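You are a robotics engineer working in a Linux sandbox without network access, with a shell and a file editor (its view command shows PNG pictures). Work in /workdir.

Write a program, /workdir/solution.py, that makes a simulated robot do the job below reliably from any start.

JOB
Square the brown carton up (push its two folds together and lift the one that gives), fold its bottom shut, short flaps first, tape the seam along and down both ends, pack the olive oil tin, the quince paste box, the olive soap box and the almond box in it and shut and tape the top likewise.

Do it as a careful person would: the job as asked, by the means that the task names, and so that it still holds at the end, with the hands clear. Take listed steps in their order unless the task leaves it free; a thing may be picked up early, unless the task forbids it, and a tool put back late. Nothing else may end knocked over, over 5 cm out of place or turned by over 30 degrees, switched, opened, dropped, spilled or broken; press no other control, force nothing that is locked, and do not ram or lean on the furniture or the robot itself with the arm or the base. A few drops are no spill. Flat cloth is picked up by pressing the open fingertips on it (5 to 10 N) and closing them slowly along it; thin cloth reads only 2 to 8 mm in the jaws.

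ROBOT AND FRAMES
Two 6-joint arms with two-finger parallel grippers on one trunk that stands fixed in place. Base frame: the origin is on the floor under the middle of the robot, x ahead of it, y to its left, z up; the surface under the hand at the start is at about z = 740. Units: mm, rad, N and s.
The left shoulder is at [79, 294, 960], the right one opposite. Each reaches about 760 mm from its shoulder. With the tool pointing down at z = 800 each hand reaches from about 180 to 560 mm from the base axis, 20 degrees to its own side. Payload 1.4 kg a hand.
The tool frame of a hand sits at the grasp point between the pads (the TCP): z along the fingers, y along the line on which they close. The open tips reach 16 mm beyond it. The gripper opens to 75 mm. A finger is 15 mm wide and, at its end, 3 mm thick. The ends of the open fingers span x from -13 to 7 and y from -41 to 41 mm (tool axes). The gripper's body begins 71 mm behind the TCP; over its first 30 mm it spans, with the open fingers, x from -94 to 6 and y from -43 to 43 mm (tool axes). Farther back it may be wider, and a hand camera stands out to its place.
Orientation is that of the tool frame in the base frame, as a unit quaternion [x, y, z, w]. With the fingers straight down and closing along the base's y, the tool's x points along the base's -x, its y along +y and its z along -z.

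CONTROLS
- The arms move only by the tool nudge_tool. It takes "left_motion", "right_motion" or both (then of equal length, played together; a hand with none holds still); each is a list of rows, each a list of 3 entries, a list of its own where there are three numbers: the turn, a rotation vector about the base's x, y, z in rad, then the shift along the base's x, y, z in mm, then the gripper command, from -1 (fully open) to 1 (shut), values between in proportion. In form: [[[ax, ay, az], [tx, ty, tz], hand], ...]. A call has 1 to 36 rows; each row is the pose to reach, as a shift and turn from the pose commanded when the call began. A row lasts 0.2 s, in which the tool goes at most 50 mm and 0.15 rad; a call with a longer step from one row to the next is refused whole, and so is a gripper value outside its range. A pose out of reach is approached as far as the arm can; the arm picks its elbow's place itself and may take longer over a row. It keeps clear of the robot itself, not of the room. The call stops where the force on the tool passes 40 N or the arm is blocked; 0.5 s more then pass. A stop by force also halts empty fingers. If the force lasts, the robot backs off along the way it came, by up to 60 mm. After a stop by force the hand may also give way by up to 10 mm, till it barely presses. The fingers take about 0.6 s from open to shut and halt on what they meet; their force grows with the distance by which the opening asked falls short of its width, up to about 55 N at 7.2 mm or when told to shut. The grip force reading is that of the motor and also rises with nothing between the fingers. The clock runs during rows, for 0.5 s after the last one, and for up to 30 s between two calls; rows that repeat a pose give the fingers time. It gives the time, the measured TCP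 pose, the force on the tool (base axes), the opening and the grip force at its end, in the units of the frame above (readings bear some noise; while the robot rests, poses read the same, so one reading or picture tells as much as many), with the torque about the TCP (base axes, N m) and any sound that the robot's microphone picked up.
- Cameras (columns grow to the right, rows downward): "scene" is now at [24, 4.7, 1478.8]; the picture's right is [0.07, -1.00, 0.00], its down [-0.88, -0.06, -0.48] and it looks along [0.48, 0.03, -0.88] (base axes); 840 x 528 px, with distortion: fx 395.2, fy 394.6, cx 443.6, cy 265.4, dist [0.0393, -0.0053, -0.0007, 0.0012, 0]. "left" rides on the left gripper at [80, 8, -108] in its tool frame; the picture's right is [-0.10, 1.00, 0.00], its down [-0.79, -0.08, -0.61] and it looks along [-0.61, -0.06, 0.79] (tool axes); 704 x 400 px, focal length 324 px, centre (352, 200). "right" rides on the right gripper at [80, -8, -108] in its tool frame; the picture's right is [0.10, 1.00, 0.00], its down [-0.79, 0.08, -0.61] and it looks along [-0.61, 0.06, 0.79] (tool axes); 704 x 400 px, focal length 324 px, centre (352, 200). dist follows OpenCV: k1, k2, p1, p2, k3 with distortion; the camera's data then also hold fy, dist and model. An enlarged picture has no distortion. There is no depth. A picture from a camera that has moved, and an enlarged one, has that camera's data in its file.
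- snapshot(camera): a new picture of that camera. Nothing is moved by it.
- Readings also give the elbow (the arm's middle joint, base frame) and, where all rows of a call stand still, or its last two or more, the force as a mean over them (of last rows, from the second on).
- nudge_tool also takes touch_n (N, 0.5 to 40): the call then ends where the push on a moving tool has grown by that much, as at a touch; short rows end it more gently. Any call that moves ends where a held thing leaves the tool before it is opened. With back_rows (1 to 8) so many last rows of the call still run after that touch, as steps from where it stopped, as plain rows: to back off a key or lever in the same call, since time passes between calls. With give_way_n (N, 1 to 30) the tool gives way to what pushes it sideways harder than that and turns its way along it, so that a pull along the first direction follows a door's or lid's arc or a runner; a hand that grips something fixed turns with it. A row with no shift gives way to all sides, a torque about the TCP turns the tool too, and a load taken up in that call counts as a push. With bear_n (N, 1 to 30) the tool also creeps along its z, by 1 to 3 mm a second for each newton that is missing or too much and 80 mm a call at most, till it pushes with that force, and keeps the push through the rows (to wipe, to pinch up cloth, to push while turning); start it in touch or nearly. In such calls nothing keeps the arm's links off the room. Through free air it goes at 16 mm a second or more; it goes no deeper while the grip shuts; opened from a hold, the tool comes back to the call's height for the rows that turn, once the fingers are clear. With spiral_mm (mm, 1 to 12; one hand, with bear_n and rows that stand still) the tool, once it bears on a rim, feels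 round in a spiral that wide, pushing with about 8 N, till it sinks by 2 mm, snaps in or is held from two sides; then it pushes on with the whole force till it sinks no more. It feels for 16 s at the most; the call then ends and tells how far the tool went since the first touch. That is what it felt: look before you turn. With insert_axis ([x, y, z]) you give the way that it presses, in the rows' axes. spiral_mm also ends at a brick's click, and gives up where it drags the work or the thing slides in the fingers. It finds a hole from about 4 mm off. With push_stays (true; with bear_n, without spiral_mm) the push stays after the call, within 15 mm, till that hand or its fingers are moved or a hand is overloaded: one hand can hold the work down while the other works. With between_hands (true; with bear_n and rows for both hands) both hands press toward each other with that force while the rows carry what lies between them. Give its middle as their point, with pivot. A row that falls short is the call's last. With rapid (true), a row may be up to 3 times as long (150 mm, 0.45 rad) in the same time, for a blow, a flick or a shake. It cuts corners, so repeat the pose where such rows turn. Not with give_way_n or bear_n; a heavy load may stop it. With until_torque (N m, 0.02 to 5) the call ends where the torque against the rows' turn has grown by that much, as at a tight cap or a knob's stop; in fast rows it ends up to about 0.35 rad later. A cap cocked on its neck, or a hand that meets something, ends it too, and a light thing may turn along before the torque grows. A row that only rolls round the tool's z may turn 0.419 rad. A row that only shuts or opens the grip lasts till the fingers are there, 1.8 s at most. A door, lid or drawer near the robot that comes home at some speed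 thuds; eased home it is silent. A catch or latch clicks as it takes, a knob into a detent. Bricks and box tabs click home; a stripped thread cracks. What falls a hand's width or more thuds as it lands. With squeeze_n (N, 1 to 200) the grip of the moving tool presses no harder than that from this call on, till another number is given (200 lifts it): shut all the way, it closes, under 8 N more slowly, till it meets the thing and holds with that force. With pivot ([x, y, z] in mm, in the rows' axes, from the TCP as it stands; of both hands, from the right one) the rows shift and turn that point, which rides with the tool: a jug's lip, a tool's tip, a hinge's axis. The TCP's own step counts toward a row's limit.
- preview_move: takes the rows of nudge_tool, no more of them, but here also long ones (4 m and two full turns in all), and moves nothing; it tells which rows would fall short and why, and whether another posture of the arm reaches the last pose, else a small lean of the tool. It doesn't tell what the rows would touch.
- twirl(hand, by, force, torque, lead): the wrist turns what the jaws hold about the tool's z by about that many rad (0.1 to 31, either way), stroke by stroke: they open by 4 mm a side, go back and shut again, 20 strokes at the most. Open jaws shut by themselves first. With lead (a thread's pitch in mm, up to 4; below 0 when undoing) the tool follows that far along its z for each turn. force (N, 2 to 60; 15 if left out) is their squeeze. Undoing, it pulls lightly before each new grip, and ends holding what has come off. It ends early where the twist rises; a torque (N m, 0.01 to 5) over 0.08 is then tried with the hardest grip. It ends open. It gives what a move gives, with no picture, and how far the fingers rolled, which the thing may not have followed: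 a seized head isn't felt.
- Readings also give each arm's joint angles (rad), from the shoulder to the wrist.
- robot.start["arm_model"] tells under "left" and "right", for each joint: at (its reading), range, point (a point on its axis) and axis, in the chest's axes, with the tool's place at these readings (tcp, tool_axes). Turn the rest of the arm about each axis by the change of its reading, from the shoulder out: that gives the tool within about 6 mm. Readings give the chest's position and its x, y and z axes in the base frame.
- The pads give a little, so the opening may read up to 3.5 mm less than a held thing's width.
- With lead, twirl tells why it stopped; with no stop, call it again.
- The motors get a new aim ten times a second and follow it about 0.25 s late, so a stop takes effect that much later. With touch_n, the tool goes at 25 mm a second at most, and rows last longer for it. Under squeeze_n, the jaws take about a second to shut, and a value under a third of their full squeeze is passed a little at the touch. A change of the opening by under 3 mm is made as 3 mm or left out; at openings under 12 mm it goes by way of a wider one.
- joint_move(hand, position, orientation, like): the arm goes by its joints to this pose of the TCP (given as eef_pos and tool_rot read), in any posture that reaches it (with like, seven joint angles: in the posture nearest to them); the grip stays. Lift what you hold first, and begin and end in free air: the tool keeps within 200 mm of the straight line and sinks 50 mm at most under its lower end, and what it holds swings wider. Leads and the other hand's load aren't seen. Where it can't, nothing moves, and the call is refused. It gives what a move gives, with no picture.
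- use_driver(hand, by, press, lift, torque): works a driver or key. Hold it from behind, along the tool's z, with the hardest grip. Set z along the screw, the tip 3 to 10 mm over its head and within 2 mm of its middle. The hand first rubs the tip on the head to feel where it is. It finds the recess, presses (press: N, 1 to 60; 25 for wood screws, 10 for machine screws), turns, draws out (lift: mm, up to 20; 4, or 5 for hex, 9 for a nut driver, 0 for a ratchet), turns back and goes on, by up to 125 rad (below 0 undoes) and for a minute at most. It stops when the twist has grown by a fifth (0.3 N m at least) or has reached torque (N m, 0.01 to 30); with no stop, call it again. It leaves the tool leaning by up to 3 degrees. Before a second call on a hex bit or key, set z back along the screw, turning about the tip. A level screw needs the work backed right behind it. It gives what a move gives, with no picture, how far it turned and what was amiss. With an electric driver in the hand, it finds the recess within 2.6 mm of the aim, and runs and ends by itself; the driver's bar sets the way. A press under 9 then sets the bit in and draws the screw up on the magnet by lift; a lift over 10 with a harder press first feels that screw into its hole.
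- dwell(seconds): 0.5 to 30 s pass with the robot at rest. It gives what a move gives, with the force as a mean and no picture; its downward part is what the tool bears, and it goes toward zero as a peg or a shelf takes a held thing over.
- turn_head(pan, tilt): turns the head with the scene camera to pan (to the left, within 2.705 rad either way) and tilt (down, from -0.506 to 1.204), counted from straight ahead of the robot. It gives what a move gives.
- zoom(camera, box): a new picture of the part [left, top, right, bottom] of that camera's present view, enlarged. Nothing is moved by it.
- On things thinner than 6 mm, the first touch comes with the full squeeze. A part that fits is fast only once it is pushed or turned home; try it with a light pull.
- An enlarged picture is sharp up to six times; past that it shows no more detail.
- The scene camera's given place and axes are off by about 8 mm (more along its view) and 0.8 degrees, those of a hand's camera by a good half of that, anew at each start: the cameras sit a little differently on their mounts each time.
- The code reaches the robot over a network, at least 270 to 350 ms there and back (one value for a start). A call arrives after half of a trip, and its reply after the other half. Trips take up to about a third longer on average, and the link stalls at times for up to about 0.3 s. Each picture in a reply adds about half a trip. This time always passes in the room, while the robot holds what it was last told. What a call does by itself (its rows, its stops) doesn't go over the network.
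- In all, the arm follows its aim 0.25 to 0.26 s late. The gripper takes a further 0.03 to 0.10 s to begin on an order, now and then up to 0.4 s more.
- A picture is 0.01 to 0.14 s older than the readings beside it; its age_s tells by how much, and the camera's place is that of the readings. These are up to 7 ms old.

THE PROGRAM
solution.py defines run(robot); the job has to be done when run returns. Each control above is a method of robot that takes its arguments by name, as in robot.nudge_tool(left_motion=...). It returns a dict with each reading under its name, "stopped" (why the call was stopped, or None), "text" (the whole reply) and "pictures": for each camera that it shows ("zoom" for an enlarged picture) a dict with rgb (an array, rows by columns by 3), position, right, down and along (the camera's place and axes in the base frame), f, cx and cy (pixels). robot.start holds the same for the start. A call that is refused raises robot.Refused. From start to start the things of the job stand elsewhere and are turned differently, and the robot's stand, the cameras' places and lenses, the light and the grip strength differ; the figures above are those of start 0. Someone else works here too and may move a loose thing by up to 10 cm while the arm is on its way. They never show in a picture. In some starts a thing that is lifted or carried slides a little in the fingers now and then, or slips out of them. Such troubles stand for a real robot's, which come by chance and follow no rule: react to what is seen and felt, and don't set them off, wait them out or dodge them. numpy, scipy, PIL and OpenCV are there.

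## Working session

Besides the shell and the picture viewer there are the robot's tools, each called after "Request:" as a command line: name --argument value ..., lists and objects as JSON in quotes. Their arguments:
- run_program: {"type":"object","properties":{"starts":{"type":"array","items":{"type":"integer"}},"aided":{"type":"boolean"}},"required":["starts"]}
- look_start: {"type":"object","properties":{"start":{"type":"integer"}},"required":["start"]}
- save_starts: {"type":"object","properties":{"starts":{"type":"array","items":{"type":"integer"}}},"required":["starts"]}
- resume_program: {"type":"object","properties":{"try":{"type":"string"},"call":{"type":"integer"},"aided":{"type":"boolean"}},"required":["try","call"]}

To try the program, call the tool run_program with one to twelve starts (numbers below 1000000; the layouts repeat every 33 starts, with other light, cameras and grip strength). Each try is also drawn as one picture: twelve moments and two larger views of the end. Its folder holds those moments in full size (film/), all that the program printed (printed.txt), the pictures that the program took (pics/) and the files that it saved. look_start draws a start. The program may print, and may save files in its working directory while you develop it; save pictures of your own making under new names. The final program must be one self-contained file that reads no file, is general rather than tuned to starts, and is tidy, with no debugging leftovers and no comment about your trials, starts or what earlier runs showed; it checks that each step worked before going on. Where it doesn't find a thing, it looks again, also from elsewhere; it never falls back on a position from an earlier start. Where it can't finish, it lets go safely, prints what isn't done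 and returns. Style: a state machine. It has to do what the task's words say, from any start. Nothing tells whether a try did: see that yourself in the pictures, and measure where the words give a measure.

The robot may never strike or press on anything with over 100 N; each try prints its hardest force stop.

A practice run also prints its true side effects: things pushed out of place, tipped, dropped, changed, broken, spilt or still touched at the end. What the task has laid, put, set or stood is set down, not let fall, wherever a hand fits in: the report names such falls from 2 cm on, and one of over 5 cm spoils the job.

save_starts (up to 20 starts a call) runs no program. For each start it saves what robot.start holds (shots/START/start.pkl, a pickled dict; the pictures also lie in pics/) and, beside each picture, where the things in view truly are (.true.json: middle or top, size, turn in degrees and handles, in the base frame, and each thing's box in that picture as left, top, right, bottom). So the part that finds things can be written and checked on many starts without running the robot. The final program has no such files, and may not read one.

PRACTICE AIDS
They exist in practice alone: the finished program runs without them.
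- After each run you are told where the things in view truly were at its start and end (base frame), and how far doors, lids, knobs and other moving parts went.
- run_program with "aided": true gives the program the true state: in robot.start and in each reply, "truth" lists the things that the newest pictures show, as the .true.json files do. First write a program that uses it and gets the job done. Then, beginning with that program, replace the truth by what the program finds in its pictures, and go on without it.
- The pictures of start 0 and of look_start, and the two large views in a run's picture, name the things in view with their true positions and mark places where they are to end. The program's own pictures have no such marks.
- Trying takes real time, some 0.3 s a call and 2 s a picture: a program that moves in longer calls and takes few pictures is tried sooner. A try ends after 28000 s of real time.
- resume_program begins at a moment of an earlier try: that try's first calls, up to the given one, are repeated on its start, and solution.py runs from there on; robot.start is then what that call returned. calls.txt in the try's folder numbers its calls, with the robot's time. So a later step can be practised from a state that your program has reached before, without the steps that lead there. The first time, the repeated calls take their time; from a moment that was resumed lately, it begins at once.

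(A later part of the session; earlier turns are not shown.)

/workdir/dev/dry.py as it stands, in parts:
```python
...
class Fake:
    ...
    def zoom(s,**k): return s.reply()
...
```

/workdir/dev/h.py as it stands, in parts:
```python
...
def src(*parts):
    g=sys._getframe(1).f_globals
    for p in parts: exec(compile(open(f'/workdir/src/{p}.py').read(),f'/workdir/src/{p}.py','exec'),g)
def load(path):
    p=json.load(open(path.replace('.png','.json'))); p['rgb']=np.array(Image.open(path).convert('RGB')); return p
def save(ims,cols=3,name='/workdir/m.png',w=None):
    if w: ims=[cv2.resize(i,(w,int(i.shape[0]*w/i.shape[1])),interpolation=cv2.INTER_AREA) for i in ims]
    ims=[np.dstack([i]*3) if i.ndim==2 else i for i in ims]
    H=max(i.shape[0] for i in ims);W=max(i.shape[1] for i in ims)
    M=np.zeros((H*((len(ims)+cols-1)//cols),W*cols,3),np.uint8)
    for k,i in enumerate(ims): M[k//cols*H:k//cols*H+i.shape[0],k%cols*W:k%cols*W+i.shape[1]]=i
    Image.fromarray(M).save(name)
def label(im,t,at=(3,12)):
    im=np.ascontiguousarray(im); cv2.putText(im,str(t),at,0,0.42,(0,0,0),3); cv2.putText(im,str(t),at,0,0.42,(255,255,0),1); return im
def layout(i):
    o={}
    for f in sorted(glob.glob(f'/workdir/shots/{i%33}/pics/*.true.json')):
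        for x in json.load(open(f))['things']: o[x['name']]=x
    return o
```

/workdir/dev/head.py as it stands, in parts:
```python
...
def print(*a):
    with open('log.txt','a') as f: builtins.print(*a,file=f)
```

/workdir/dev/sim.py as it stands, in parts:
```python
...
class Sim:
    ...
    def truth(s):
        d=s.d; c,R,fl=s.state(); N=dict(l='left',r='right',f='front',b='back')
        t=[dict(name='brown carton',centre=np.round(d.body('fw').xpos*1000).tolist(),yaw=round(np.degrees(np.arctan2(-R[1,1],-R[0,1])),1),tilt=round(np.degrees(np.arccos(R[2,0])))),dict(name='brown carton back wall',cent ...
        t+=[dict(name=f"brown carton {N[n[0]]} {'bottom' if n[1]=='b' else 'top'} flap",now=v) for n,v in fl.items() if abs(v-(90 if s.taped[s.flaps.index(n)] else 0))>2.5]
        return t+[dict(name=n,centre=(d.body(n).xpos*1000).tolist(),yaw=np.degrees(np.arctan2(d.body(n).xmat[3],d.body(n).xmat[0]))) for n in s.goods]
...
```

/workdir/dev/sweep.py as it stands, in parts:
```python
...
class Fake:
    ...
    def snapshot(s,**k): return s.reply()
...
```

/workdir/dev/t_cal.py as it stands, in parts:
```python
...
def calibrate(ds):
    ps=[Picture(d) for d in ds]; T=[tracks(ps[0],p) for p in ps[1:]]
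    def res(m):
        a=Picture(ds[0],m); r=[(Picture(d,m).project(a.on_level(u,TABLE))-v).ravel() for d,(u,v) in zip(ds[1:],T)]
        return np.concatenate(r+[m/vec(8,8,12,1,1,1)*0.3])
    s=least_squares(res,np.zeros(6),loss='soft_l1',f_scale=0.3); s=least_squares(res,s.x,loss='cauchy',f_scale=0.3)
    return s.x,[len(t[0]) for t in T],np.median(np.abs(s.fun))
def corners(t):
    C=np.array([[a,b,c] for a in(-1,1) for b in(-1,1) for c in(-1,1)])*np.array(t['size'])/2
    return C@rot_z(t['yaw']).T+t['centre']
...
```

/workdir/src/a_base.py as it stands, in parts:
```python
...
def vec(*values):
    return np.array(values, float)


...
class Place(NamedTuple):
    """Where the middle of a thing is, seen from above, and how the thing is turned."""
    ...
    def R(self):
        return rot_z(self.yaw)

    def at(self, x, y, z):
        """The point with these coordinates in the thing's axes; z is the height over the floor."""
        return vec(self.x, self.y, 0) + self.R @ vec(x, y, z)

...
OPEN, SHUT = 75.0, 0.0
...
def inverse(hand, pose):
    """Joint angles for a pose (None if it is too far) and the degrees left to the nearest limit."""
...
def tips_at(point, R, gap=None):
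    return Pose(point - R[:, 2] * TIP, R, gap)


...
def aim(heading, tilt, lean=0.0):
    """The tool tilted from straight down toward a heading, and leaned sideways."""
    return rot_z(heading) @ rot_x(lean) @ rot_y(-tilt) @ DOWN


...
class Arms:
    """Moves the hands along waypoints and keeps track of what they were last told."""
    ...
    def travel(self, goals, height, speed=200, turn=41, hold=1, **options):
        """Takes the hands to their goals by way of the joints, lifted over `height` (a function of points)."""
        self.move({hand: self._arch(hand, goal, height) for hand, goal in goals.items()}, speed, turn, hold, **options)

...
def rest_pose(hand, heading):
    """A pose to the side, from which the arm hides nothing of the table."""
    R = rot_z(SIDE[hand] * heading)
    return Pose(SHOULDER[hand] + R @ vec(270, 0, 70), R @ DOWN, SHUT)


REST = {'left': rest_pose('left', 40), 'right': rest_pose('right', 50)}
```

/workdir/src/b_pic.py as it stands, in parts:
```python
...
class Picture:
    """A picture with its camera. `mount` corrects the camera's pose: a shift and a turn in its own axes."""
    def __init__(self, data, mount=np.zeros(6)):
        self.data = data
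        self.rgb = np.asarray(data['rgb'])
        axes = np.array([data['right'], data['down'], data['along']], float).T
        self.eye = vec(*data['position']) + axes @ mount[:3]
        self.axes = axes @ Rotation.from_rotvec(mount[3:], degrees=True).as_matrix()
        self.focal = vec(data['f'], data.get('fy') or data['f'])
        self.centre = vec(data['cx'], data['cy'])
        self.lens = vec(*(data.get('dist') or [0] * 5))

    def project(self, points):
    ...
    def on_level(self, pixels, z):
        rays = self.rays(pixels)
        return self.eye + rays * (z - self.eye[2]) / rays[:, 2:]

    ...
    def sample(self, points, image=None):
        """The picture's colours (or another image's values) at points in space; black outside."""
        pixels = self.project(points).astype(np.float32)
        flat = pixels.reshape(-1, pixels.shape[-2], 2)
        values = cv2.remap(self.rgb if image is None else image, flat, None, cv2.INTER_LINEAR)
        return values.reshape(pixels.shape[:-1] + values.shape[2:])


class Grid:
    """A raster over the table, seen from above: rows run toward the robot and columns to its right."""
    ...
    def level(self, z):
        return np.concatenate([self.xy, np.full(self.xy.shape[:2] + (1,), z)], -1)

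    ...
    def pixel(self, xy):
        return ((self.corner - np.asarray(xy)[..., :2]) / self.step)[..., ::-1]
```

```bash
cd /workdir; cat > dev/t_top.py <<'E'
from t_cal import *
ims=[]
for d in sorted(glob.glob('/workdir/runs/085*')):
    ds=[load(f) for f in sorted(glob.glob(d+'/pics/*_scene.png'))[1:]]; n=int(d.split('start')[1]); L=layout(n)
    m,_,_=calibrate([ds[k] for k in (4,0,2)]); p=Picture(ds[4],m)
    np.save(d+'/mount.npy',m)
    g=Grid(850,180,420,-780,1.25); im=np.ascontiguousarray(p.sample(g.level(747.)))
    def draw(P,col): 
        q=g.pixel(p.on_level(p.project(P),747.)); cv2.polylines(im,[np.round(q*8).astype(np.int32)],True,col,1,cv2.LINE_AA,3)
    t=L['brown carton']; pl=Place(*t['centre'][:2],t['yaw'])
    draw(np.array([pl.at(x,y,745) for x,y in ((-110,-125),(260,-125),(260,125),(-110,125))]),(255,0,255))
    for k,t in L.items():
        if k.endswith(('box','tin')): draw(corners(t)[[1,3,7,5]],(255,0,255))
    ims.append(label(im,n))
save(ims[:4],2)
E
python3 dev/t_top.py
```

```text
(no output)
```

View /workdir/m.png

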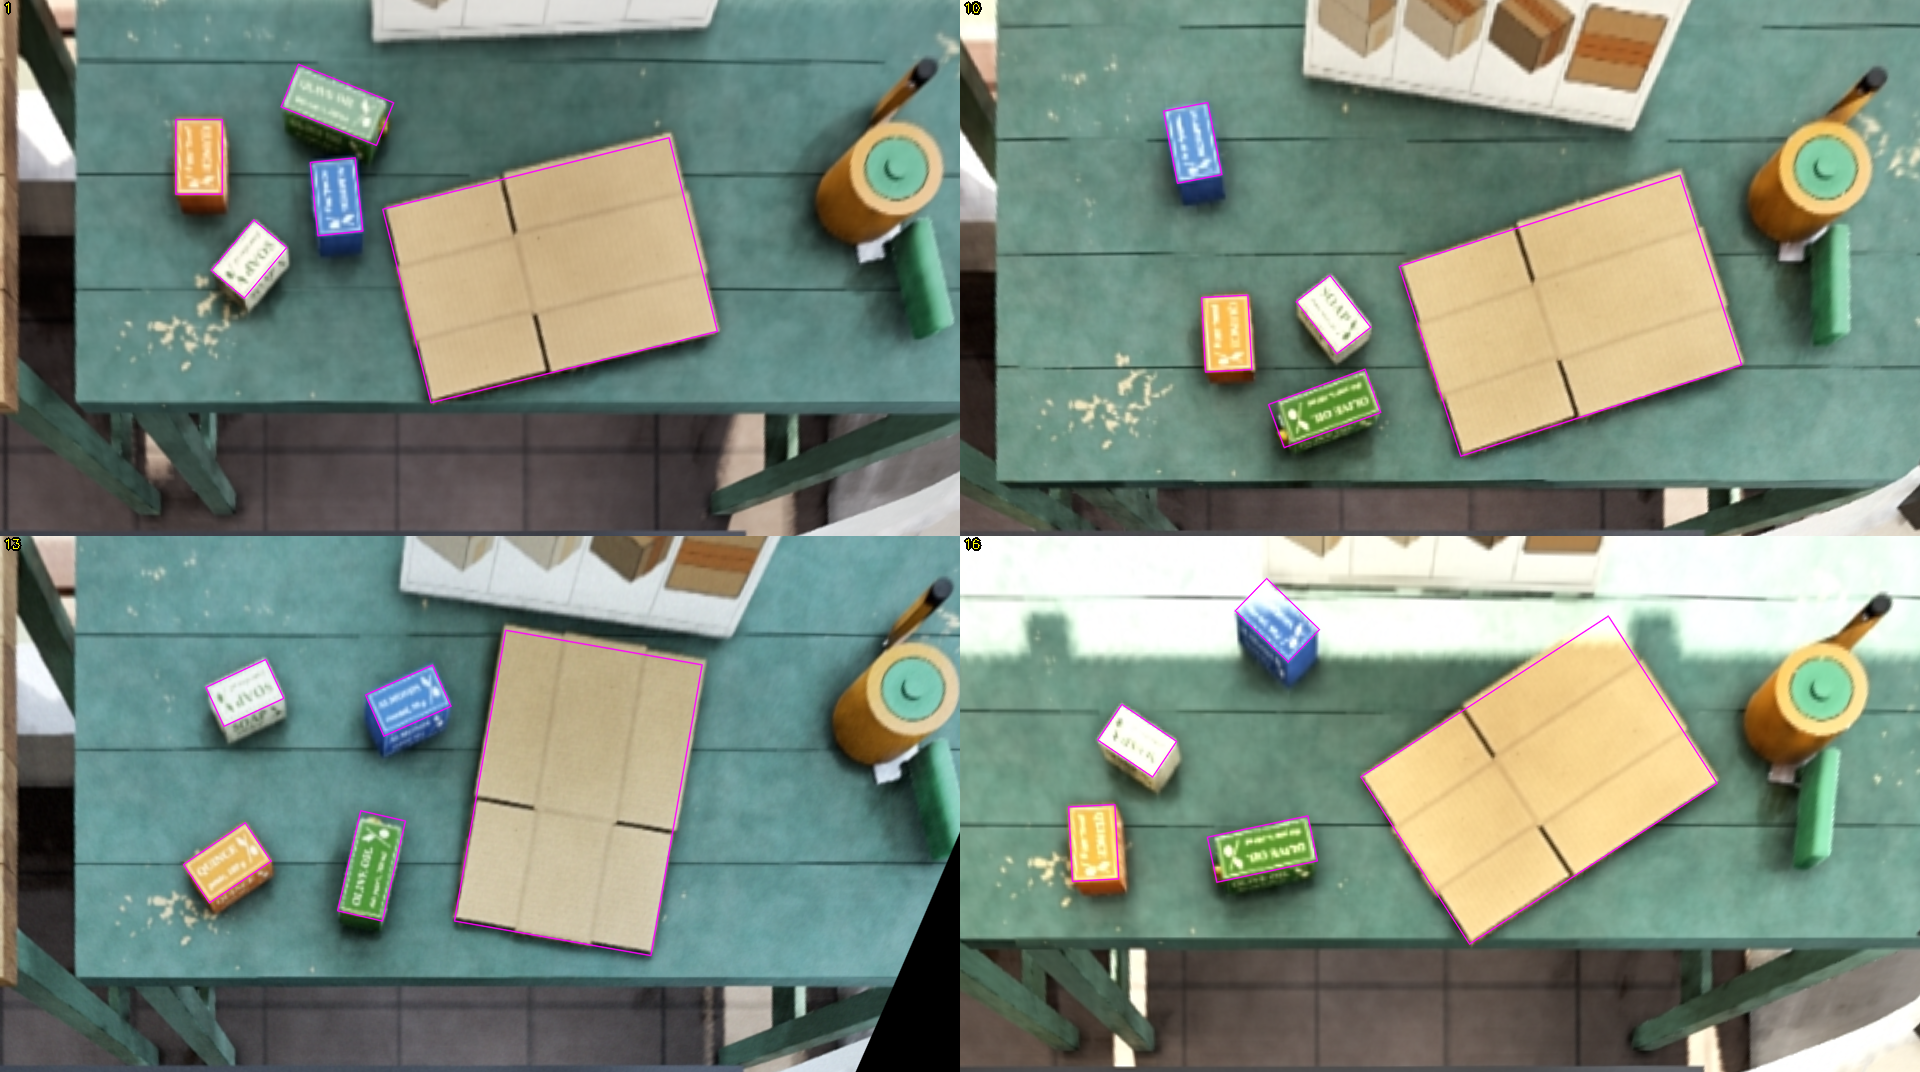

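```bash
cd /workdir; cat > dev/t_sun.py <<'E'
from h import *
src('a_base','b_pic')
g=Grid(900,180,500,-800,4.1); ims=[]
for i in range(33):
    p=Picture(load(f'/workdir/shots/{i}/pics/000_scene.png')); ims.append(label(p.sample(g.level(747.)),i))
save(ims,6)
E
python3 dev/t_sun.py
cat > src/x_cal.py <<'E'

def run(robot):
    arms=Arms(robot)
    arms.travel(REST,lambda P:np.full(len(P),820.))
    robot.turn_head(pan=0,tilt=1.07)
    p=Picture(robot.snapshot(camera='scene')['pictures']['scene'])
    u,v=p.project(vec(715,23,770))
    for w in (130,260): robot.zoom(camera='scene',box=[int(u-w/2),int(v-w*.314),int(u+w/2),int(v+w*.314)])
    arms.travel({'left':tips_at(vec(620,60,850),aim(-20,40),OPEN)},lambda P:np.full(len(P),820.))
    robot.snapshot(camera='left')
    robot.turn_head(pan=0,tilt=0.6); robot.snapshot(camera='scene')
E
sed -i 's/    R = rot_z(SIDE\[hand\] \* heading)/    heading *= SIDE[hand]/; s/    return Pose(SHOULDER\[hand\] + R @ vec(270, 0, 70), R @ DOWN, SHUT)/    return Pose(SHOULDER[hand] + rot_z(heading) @ vec(330, 0, 50), aim(heading, 25), SHUT)/' src/a_base.py; ./mk a_base b_pic x_cal; python3 -c "
import solution as S
print([(S.inverse(h,S.REST[h]),S.REST[h].p) for h in S.SIDE])"
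```

```text
[((array([-4.00000000e+01, -6.34014548e-01,  9.93006301e+01,  5.63333844e+01,
        9.00000000e+01, -1.55878120e-15]), np.float64(31.672932893251712)), array([ 312.79466623,  512.1199112 , 1010.        ])), ((array([-5.00000000e+01, -6.34014548e-01,  9.93006301e+01,  5.63333844e+01,
        9.00000000e+01,  8.10137982e-15]), np.float64(31.672932893251698)), array([ 272.1199112 , -552.79466623, 1010.        ]))]
```

View /workdir/m.png

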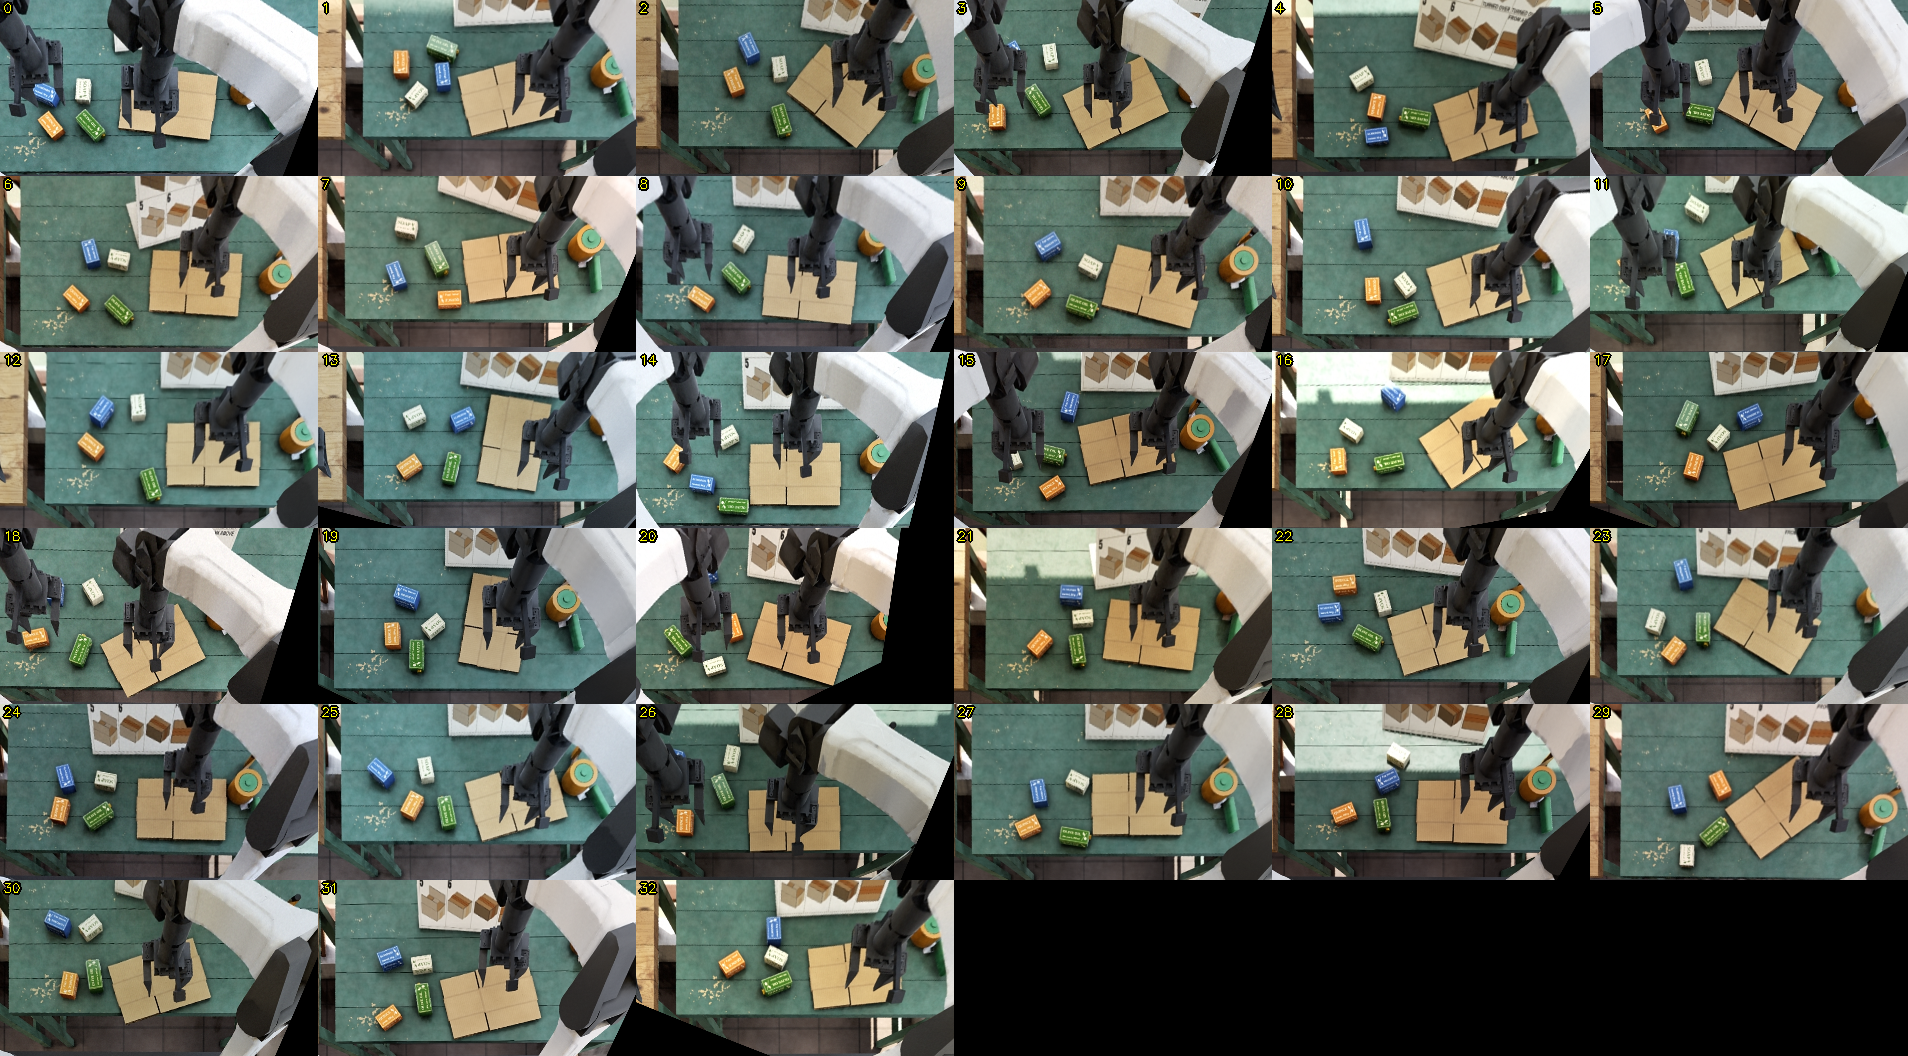

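Request:
run_program --starts '[16]' --aided true

```text
start 16: the program crashed; ended at 6 s after 3 calls; force stops 0; side effects: none; picture: runs/086_start16/film.png
truly, at the start (base frame, mm): brown carton middle [506.0, -241.0, 742.0], turned -57.0 degrees; olive oil tin middle [441.0, 41.0, 759.0], turned 102.0 degrees; brown carton inside top [469.0, -266.0, 818.0], turned -57.0 degrees; quince paste box middle [452.0, 245.0, 756.0], turned -177.0 degrees; olive soap box middle [577.0, 193.0, 755.0], turned 56.0 degrees; almond box middle [715.0, 23.0, 759.0], turned -134.0 degrees; brown carton left bottom flap middle [416.0, -259.0, 748.0], turned to 0.0 degrees (shut 90.0, open 0.0); brown carton front bottom flap middle [432.0, -290.0, 742.0], turned to 0.0 degrees (shut 90.0, open 0.0); brown carton left wall middle [487.0, -212.0, 748.0], turned to 2.0 degrees (shut 90.0, open 0.0); brown carton left top flap middle [558.0, -165.0, 748.0], turned to 0.0 degrees (shut 90.0, open 0.0); brown carton back bottom flap middle [514.0, -415.0, 751.0], turned to 0.0 degrees (shut 90.0, open 0.0); brown carton front top flap middle [581.0, -193.0, 742.0], turned to 0.0 degrees (shut 90.0, open 0.0); brown carton back wall middle [589.0, -367.0, 751.0], turned to 178.0 degrees (shut 90.0, open 0.0); brown carton back top flap middle [663.0, -318.0, 751.0], turned to 0.0 degrees (shut 90.0, open 0.0)
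truly, at the end (base frame, mm): brown carton middle [506.0, -241.0, 742.0], turned -57.0 degrees; olive oil tin middle [441.0, 41.0, 759.0], turned 102.0 degrees; brown carton inside top [469.0, -266.0, 818.0], turned -57.0 degrees; quince paste box middle [452.0, 245.0, 756.0], turned -177.0 degrees; olive soap box middle [577.0, 193.0, 755.0], turned 56.0 degrees; almond box middle [715.0, 23.0, 759.0], turned -134.0 degrees; brown carton back bottom flap middle [514.0, -415.0, 751.0], turned to 0.0 degrees (shut 90.0, open 0.0); brown carton right bottom flap middle [537.0, -443.0, 744.0], turned to -0.0 degrees (shut 90.0, open 0.0); brown carton front bottom flap middle [432.0, -290.0, 742.0], turned to 0.0 degrees (shut 90.0, open 0.0); brown carton left bottom flap middle [416.0, -259.0, 748.0], turned to 0.0 degrees (shut 90.0, open 0.0); green tape gun middle [582.0, -624.0, 769.0], turned -6.0 degrees; spindle block middle [500.0, 788.0, 755.0], turned -90.0 degrees; brown carton back wall middle [589.0, -367.0, 751.0], turned to 178.0 degrees (shut 90.0, open 0.0)
truly, parts that move: brown carton left bottom flap turns from 90 (shut) to 0 (open) degrees: 0 at the start, 0 to 0 on the way, 0 at the end; brown carton front bottom flap turns from 90 (shut) to 0 (open) degrees: 0 at the start, 0 to 0 on the way, 0 at the end; brown carton left wall turns from 90 (shut) to 0 (open) degrees: 2 at the start, 2 to 2 on the way, 2 at the end; brown carton left top flap turns from 90 (shut) to 0 (open) degrees: 0 at the start, 0 to 0 on the way, 0 at the end; brown carton back bottom flap turns from 90 (shut) to 0 (open) degrees: 0 at the start, 0 to 0 on the way, 0 at the end; brown carton front top flap turns from 90 (shut) to 0 (open) degrees: 0 at the start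, 0 to 0 on the way, 0 at the end; brown carton back wall turns from 90 (shut) to 0 (open) degrees: 178 at the start, 178 to 178 on the way, 178 at the end; brown carton back top flap turns from 90 (shut) to 0 (open) degrees: 0 at the start, 0 to 0 on the way, 0 at the end
Traceback (most recent call last):
  File "solution.py", line 409, in run
    p=Picture(robot.snapshot(camera='scene')['pictures']['scene'])
  File "solution.py", line 359, in __init__
    self.lens = vec(*(data.get('dist') or [0] * 5))
                      ^^^^^^^^^^^^^^^^^^^^^^^^^^^
ValueError: The truth value of an array with more than one element is ambiguous. Use a.any() or a.all()
```

```bash
cd /workdir; sed -i "s/self.lens = vec(\*(data.get('dist') or \[0\] \* 5))/self.lens = np.array(data.get('dist', np.zeros(5)), float)/; s/data.get('fy') or data\['f'\]/data.get('fy', data['f'])/" src/b_pic.py; ./mk a_base b_pic x_cal
```

```text
(no output)
```

Request:
run_program --starts '[16]' --aided true

```text
start 16: the program ran to its end; ended at 15 s after 9 calls; force stops 0; side effects: none; picture: runs/087_start16/film.png
truly, at the start (base frame, mm): brown carton middle [506.0, -241.0, 742.0], turned -57.0 degrees; olive oil tin middle [441.0, 41.0, 759.0], turned 102.0 degrees; brown carton inside top [469.0, -266.0, 818.0], turned -57.0 degrees; quince paste box middle [452.0, 245.0, 756.0], turned -177.0 degrees; olive soap box middle [577.0, 193.0, 755.0], turned 56.0 degrees; almond box middle [715.0, 23.0, 759.0], turned -134.0 degrees; brown carton left bottom flap middle [416.0, -259.0, 748.0], turned to 0.0 degrees (shut 90.0, open 0.0); brown carton front bottom flap middle [432.0, -290.0, 742.0], turned to 0.0 degrees (shut 90.0, open 0.0); brown carton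 left wall middle [487.0, -212.0, 748.0], turned to 2.0 degrees (shut 90.0, open 0.0); brown carton left top flap middle [558.0, -165.0, 748.0], turned to 0.0 degrees (shut 90.0, open 0.0); brown carton back bottom flap middle [514.0, -415.0, 751.0], turned to 0.0 degrees (shut 90.0, open 0.0); brown carton front top flap middle [581.0, -193.0, 742.0], turned to 0.0 degrees (shut 90.0, open 0.0); brown carton back wall middle [589.0, -367.0, 751.0], turned to 178.0 degrees (shut 90.0, open 0.0); brown carton back top flap middle [663.0, -318.0, 751.0], turned to 0.0 degrees (shut 90.0, open 0.0)
truly, at the end (base frame, mm): brown carton middle [506.0, -241.0, 742.0], turned -57.0 degrees; olive oil tin middle [441.0, 41.0, 759.0], turned 102.0 degrees; brown carton inside top [469.0, -266.0, 818.0], turned -57.0 degrees; quince paste box middle [452.0, 245.0, 756.0], turned -177.0 degrees; olive soap box middle [577.0, 193.0, 755.0], turned 56.0 degrees; almond box middle [715.0, 23.0, 759.0], turned -134.0 degrees; brown carton left top flap middle [558.0, -165.0, 748.0], turned to 0.0 degrees (shut 90.0, open 0.0); brown carton front top flap middle [581.0, -193.0, 742.0], turned to 0.0 degrees (shut 90.0, open 0.0); brown carton left wall middle [487.0, -212.0, 748.0], turned to 2.0 degrees (shut 90.0, open 0.0); leaflet middle [887.0, -171.0, 873.0], turned -92.0 degrees; brown carton back bottom flap middle [514.0, -415.0, 751.0], turned to 0.0 degrees (shut 90.0, open 0.0); brown carton right bottom flap middle [537.0, -443.0, 744.0], turned to -0.0 degrees (shut 90.0, open 0.0); brown carton left bottom flap middle [416.0, -259.0, 748.0], turned to 0.0 degrees (shut 90.0, open 0.0); brown carton front bottom flap middle [432.0, -290.0, 742.0], turned to 0.0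 degrees (shut 90.0, open 0.0); brown carton back top flap middle [663.0, -318.0, 751.0], turned to 0.0 degrees (shut 90.0, open 0.0); green tape gun middle [582.0, -624.0, 769.0], turned -6.0 degrees
truly, parts that move: brown carton left bottom flap turns from 90 (shut) to 0 (open) degrees: 0 at the start, 0 to 0 on the way, 0 at the end; brown carton front bottom flap turns from 90 (shut) to 0 (open) degrees: 0 at the start, 0 to 0 on the way, 0 at the end; brown carton left wall turns from 90 (shut) to 0 (open) degrees: 2 at the start, 2 to 2 on the way, 2 at the end; brown carton left top flap turns from 90 (shut) to 0 (open) degrees: 0 at the start, 0 to 0 on the way, 0 at the end; brown carton back bottom flap turns from 90 (shut) to 0 (open) degrees: 0 at the start, 0 to 0 on the way, 0 at the end; brown carton front top flap turns from 90 (shut) to 0 (open) degrees: 0 at the start, 0 to 0 on the way, 0 at the end; brown carton back wall turns from 90 (shut) to 0 (open) degrees: 178 at the start, 178 to 178 on the way, 178 at the end; brown carton back top flap turns from 90 (shut) to 0 (open) degrees: 0 at the start, 0 to 0 on the way, 0 at the end
```

```bash
cd /workdir; ./pm 5 3 640; cat runs/087*/pics/*zoom.json | cut -c1-400
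```

```text
{"position": [24.1, 0.1, 1478.7], "right": [0.0017, -1.0, 0.0], "down": [-0.8779, -0.0015, -0.4788], "along": [0.4788, 0.0008, -0.8779], "f": 2136.1, "cx": 469.2, "cy": 863.9, "age_s": 0.124}{"position": [24.1, 0.1, 1478.7], "right": [0.0017, -1.0, 0.0], "down": [-0.8779, -0.0015, -0.4788], "along": [0.4788, 0.0008, -0.8779], "f": 1070.1, "cx": 444.6, "cy": 562.5, "age_s": 0.12}
```

View /workdir/m.png

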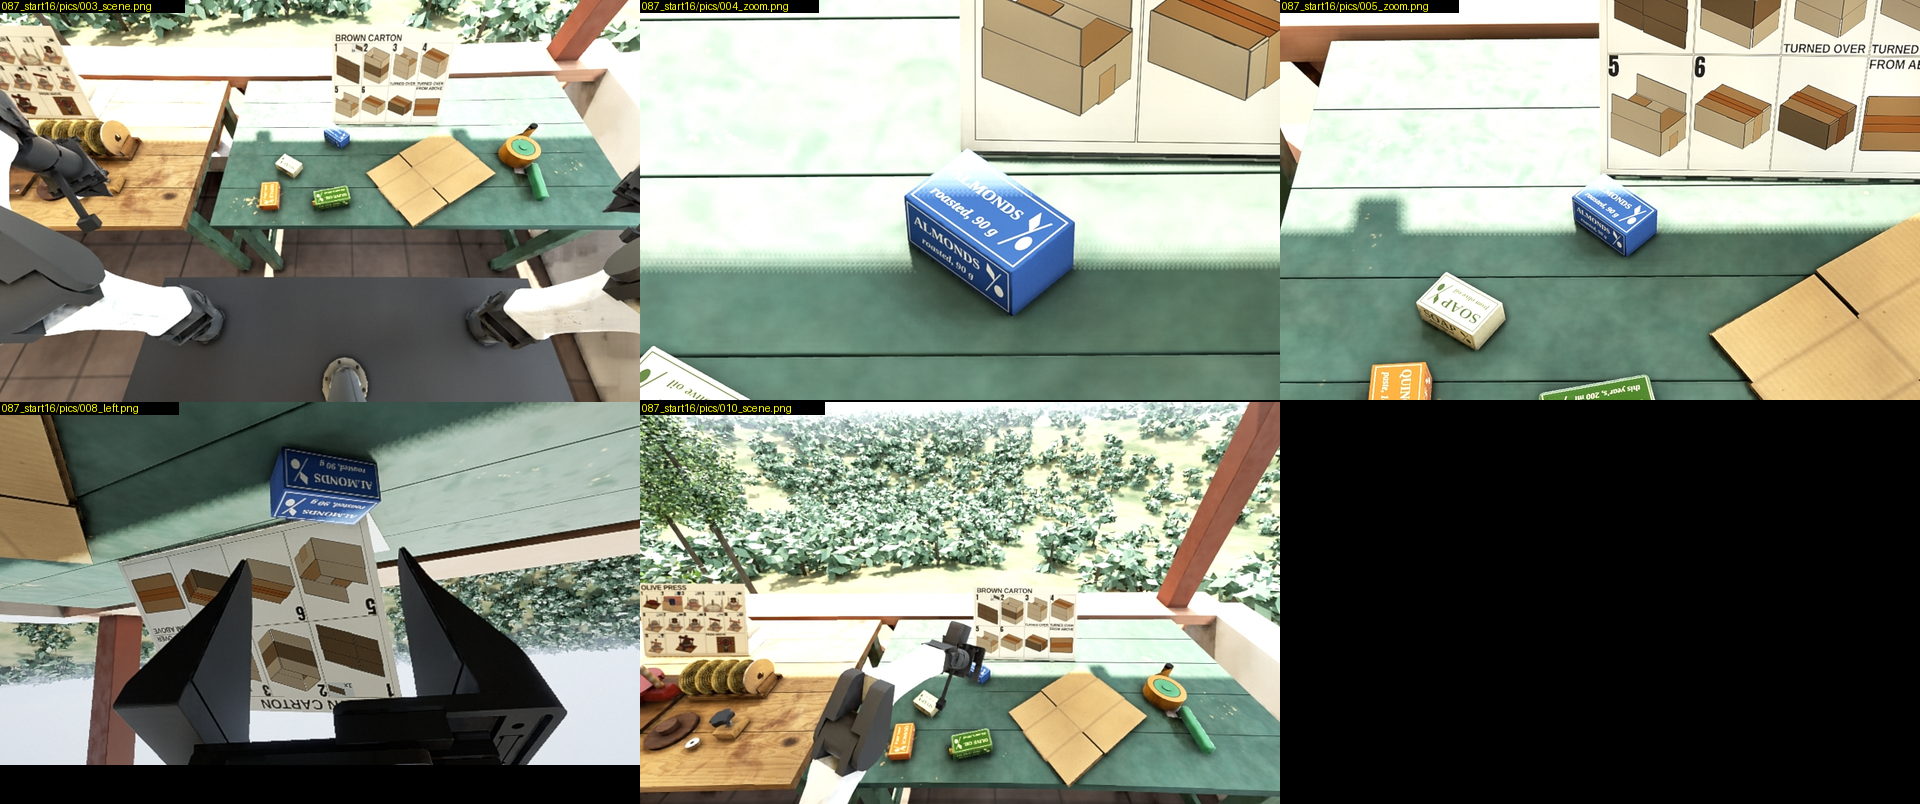

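```bash
cd /workdir; cat > dev/t_col.py <<'E'
from t_cal import *
cols={'table':(90,90,90),'carton':(255,200,120),'olive oil tin':(0,255,0),'quince paste box':(255,100,0),'olive soap box':(255,255,255),'almond box':(60,60,255),'roll':(255,0,255),'handle':(0,255,255),'card':(255,0,0)}
plots=[np.zeros((640,640,3),np.uint8) for _ in range(2)]; rng=np.random.default_rng(0)
for d in sorted(glob.glob('/workdir/runs/085*')):
    f=sorted(glob.glob(d+'/pics/*_scene.png'))[-1]; n=int(d.split('start')[1]); L=layout(n); p=Picture(load(f),np.load(d+'/mount.npy'))
    rgb=cv2.GaussianBlur(p.rgb,(0,0),0.7).astype(float)+10; ch=np.log(rgb[...,[0,2]]/rgb[...,1:2])
    def px(P):
        m=np.zeros(rgb.shape[:2],np.uint8); cv2.fillConvexPoly(m,cv2.convexHull(p.project(P).round().astype(np.int32)),1); return cv2.erode(m,np.ones((3,3)))>0
    M={k:px(corners(t)) for k,t in L.items() if k.endswith(('box','tin'))}
    t=L['brown carton']; pl=Place(*t['centre'][:2],t['yaw']); M['carton']=px(np.array([pl.at(x,y,745) for x,y in ((-110,-125),(260,-125),(260,125),(-110,125))]))
    T=px(np.array([(x,y,740) for x in (350,900) for y in (0,310)]))
    for m in M.values(): T&=~(cv2.dilate(m.astype(np.uint8),np.ones((7,7)))>0)
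    M['table']=T; c0=np.median(ch[T&(rgb[...,1]<200)],0); print(n,c0*100,np.median(rgb[T],0),{k.split()[-2] if ' ' in k else k:(np.median(ch[m]-c0,0)*100).round().tolist() for k,m in M.items()})
    for k,m in M.items():
        v=ch[m]; v=v[rng.choice(len(v),300)]
        for P,w in zip(plots,(v,v-c0)):
            q=np.clip((w*250+320).astype(int),0,639); P[639-q[:,1],q[:,0]]=cols[k]
for P in plots:
    for t in np.arange(-1,1.1,.5): P[int(319-t*250),::6]=80; P[::6,int(320+t*250)]=80
save([cv2.dilate(P,np.ones((2,2))) for P in plots],2)
E
python3 dev/t_col.py
```

```text
1 [-29.7  -4.2] [106. 144. 139.] {'oil': [13.0, -11.0], 'paste': [53.0, -38.0], 'soap': [30.0, -3.0], 'almond': [-2.0, 33.0], 'carton': [42.0, -20.0], 'table': [0.0, -0.0]}
10 [-25.5  -9.4] [119. 155. 141.] {'oil': [1.0, -52.0], 'paste': [44.0, -41.0], 'soap': [26.0, 1.0], 'almond': [-3.0, 33.0], 'carton': [38.0, -19.0], 'table': [0.0, -0.0]}
13 [-34.8  -0.6] [112. 159. 158.] {'oil': [-2.0, -48.0], 'paste': [52.0, -41.0], 'soap': [30.0, -3.0], 'almond': [-2.0, 32.0], 'carton': [41.0, -17.0], 'table': [0.0, 0.0]}
16 [-26.6 -13.6] [122. 159. 139.] {'oil': [0.0, -48.0], 'paste': [41.0, -41.0], 'soap': [27.0, 8.0], 'almond': [0.0, 41.0], 'carton': [40.0, -22.0], 'table': [1.0, 0.0]}
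19 [-33.3  -1.6] [ 92. 129. 127.] {'oil': [-4.0, -56.0], 'paste': [57.0, -46.0], 'soap': [32.0, -5.0], 'almond': [-3.0, 34.0], 'carton': [45.0, -22.0], 'table': [0.0, 0.0]}
22 [-26.9  -9.4] [ 88. 116. 105.] {'oil': [-2.0, -55.0], 'paste': [55.0, -46.0], 'soap': [28.0, -1.0], 'almond': [-5.0, 41.0], 'carton': [42.0, -22.0], 'table': [0.0, 0.0]}
4 [-27.3 -10. ] [ 90. 119. 108.] {'oil': [2.0, -57.0], 'paste': [59.0, -43.0], 'soap': [27.0, -2.0], 'almond': [-0.0, 40.0], 'carton': [45.0, -26.0], 'table': [0.0, 0.0]}
7 [-21.6 -11.7] [113. 142. 126.] {'oil': [10.0, -12.0], 'paste': [50.0, -45.0], 'soap': [26.0, 2.0], 'almond': [-2.0, 35.0], 'carton': [39.0, -19.0], 'table': [0.0, 0.0]}
```

View /workdir/m.png

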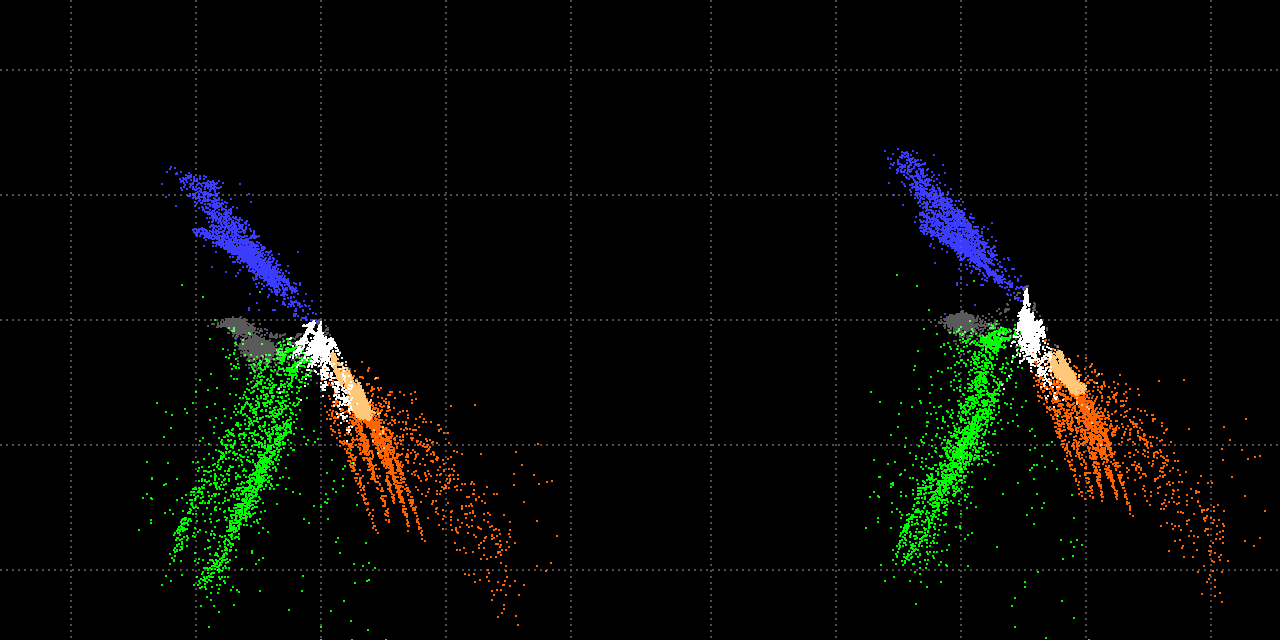

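```bash
cd /workdir; cat > dev/t_gun.py <<'E'
from t_cal import *
ims=[]
for d in sorted(glob.glob('/workdir/runs/085*')):
    f=sorted(glob.glob(d+'/pics/*_scene.png'))[-1]; n=int(d.split('start')[1]); p=Picture(load(f),np.load(d+'/mount.npy'))
    T=json.load(open(d+'/truth.json')); g=[t for r in T if r[2] for t in (r[2] if isinstance(r[2],list) else r[2]['things']) if t['name']=='green tape gun']
    if not g: print(n,'none'); continue
    g=g[0]; print(n,g); pl=Place(*g['centre'][:2],g['yaw'])
    if len(ims)<4:
      for z in (797,783):
        xs,ys=np.meshgrid(np.arange(-200,200,.85),np.arange(110,-110,-.85)); P=np.stack([xs,ys,0*xs+z],-1)@pl.R.T+[pl.x,pl.y,0]
        im=np.ascontiguousarray(p.sample(P))
        for t in range(-200,200,50): im[::4,int((t+200)/.85)]=255
        for t in range(-100,101,50): im[int((110-t)/.85),::4]=255
        ims.append(label(im,(n,z)))
save(ims,2)
E
python3 dev/t_gun.py; grep -h "green tape" runs/08[14]*/log.txt | head -3; python3 - <<'P'
import sys; sys.path.insert(0,'/workdir/dev')
from h import *
for i in range(33):
    L=layout(i); g=L.get('green tape gun'); l=L.get('leaflet'); print(i,g and (g['centre'][:2],g['yaw']),l and (l['centre'],l['yaw']),end=' | ')
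P
```

```text
1 none
10 none
13 none
16 none
19 {'name': 'green tape gun', 'centre': [544.0, -509.0, 769.0], 'size': [307.0, 125.0, 58.0], 'yaw': 12.0, 'tilt': 0, 'foot_top_z': [740.0, 798.0], 'handles': [[456.0, -545.0, 769.0]]}
22 {'name': 'green tape gun', 'centre': [539.0, -453.0, 769.0], 'size': [307.0, 125.0, 58.0], 'yaw': -4.0, 'tilt': 0, 'foot_top_z': [740.0, 798.0], 'handles': [[445.0, -463.0, 769.0]]}
4 none
7 {'name': 'green tape gun', 'centre': [553.0, -593.0, 769.0], 'size': [307.0, 125.0, 58.0], 'yaw': 5.0, 'tilt': 0, 'foot_top_z': [740.0, 798.0], 'handles': [[462.0, -619.0, 769.0]]}
{'name': 'green tape gun', 'centre': [532.0, -500.0, 864.0], 'size': [307.0, 125.0, 58.0], 'yaw': 26.0, 'tilt': 2, 'foot_top_z': [829.0, 898.0], 'handles': [[456.0, -556.0, 865.0]]}
{'name': 'green tape gun', 'centre': [550.0, -520.0, 769.0], 'size': [307.0, 125.0, 58.0], 'yaw': 24.0, 'tilt': 0, 'foot_top_z': [740.0, 798.0], 'handles': [[472.0, -574.0, 769.0]]}
{'name': 'green tape gun', 'centre': [534.0, -500.0, 831.0], 'size': [307.0, 125.0, 58.0], 'yaw': 26.0, 'tilt': 2, 'foot_top_z': [795.0, 867.0], 'handles': [[458.0, -557.0, 835.0]]}
0 None None | 1 None None | 2 None None | 3 None None | 4 None None | 5 None None | 6 None None | 7 None None | 8 None None | 9 None None | 10 None None | 11 None None | 12 None None | 13 None None | 14 ([424.0, -486.0], 10.0) None | 15 ([526.0, -522.0], 30.0) None | 16 None None | 17 None None | 18 None None | 19 None None | 20 None None | 21 None None | 22 None None | 23 None None | 24 ([520.0, -512.0], 15.0) None | 25 None None | 26 None None | 27 None None | 28 None None | 29 None None | 30 None None | 31 None None | 32 None None | 
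```

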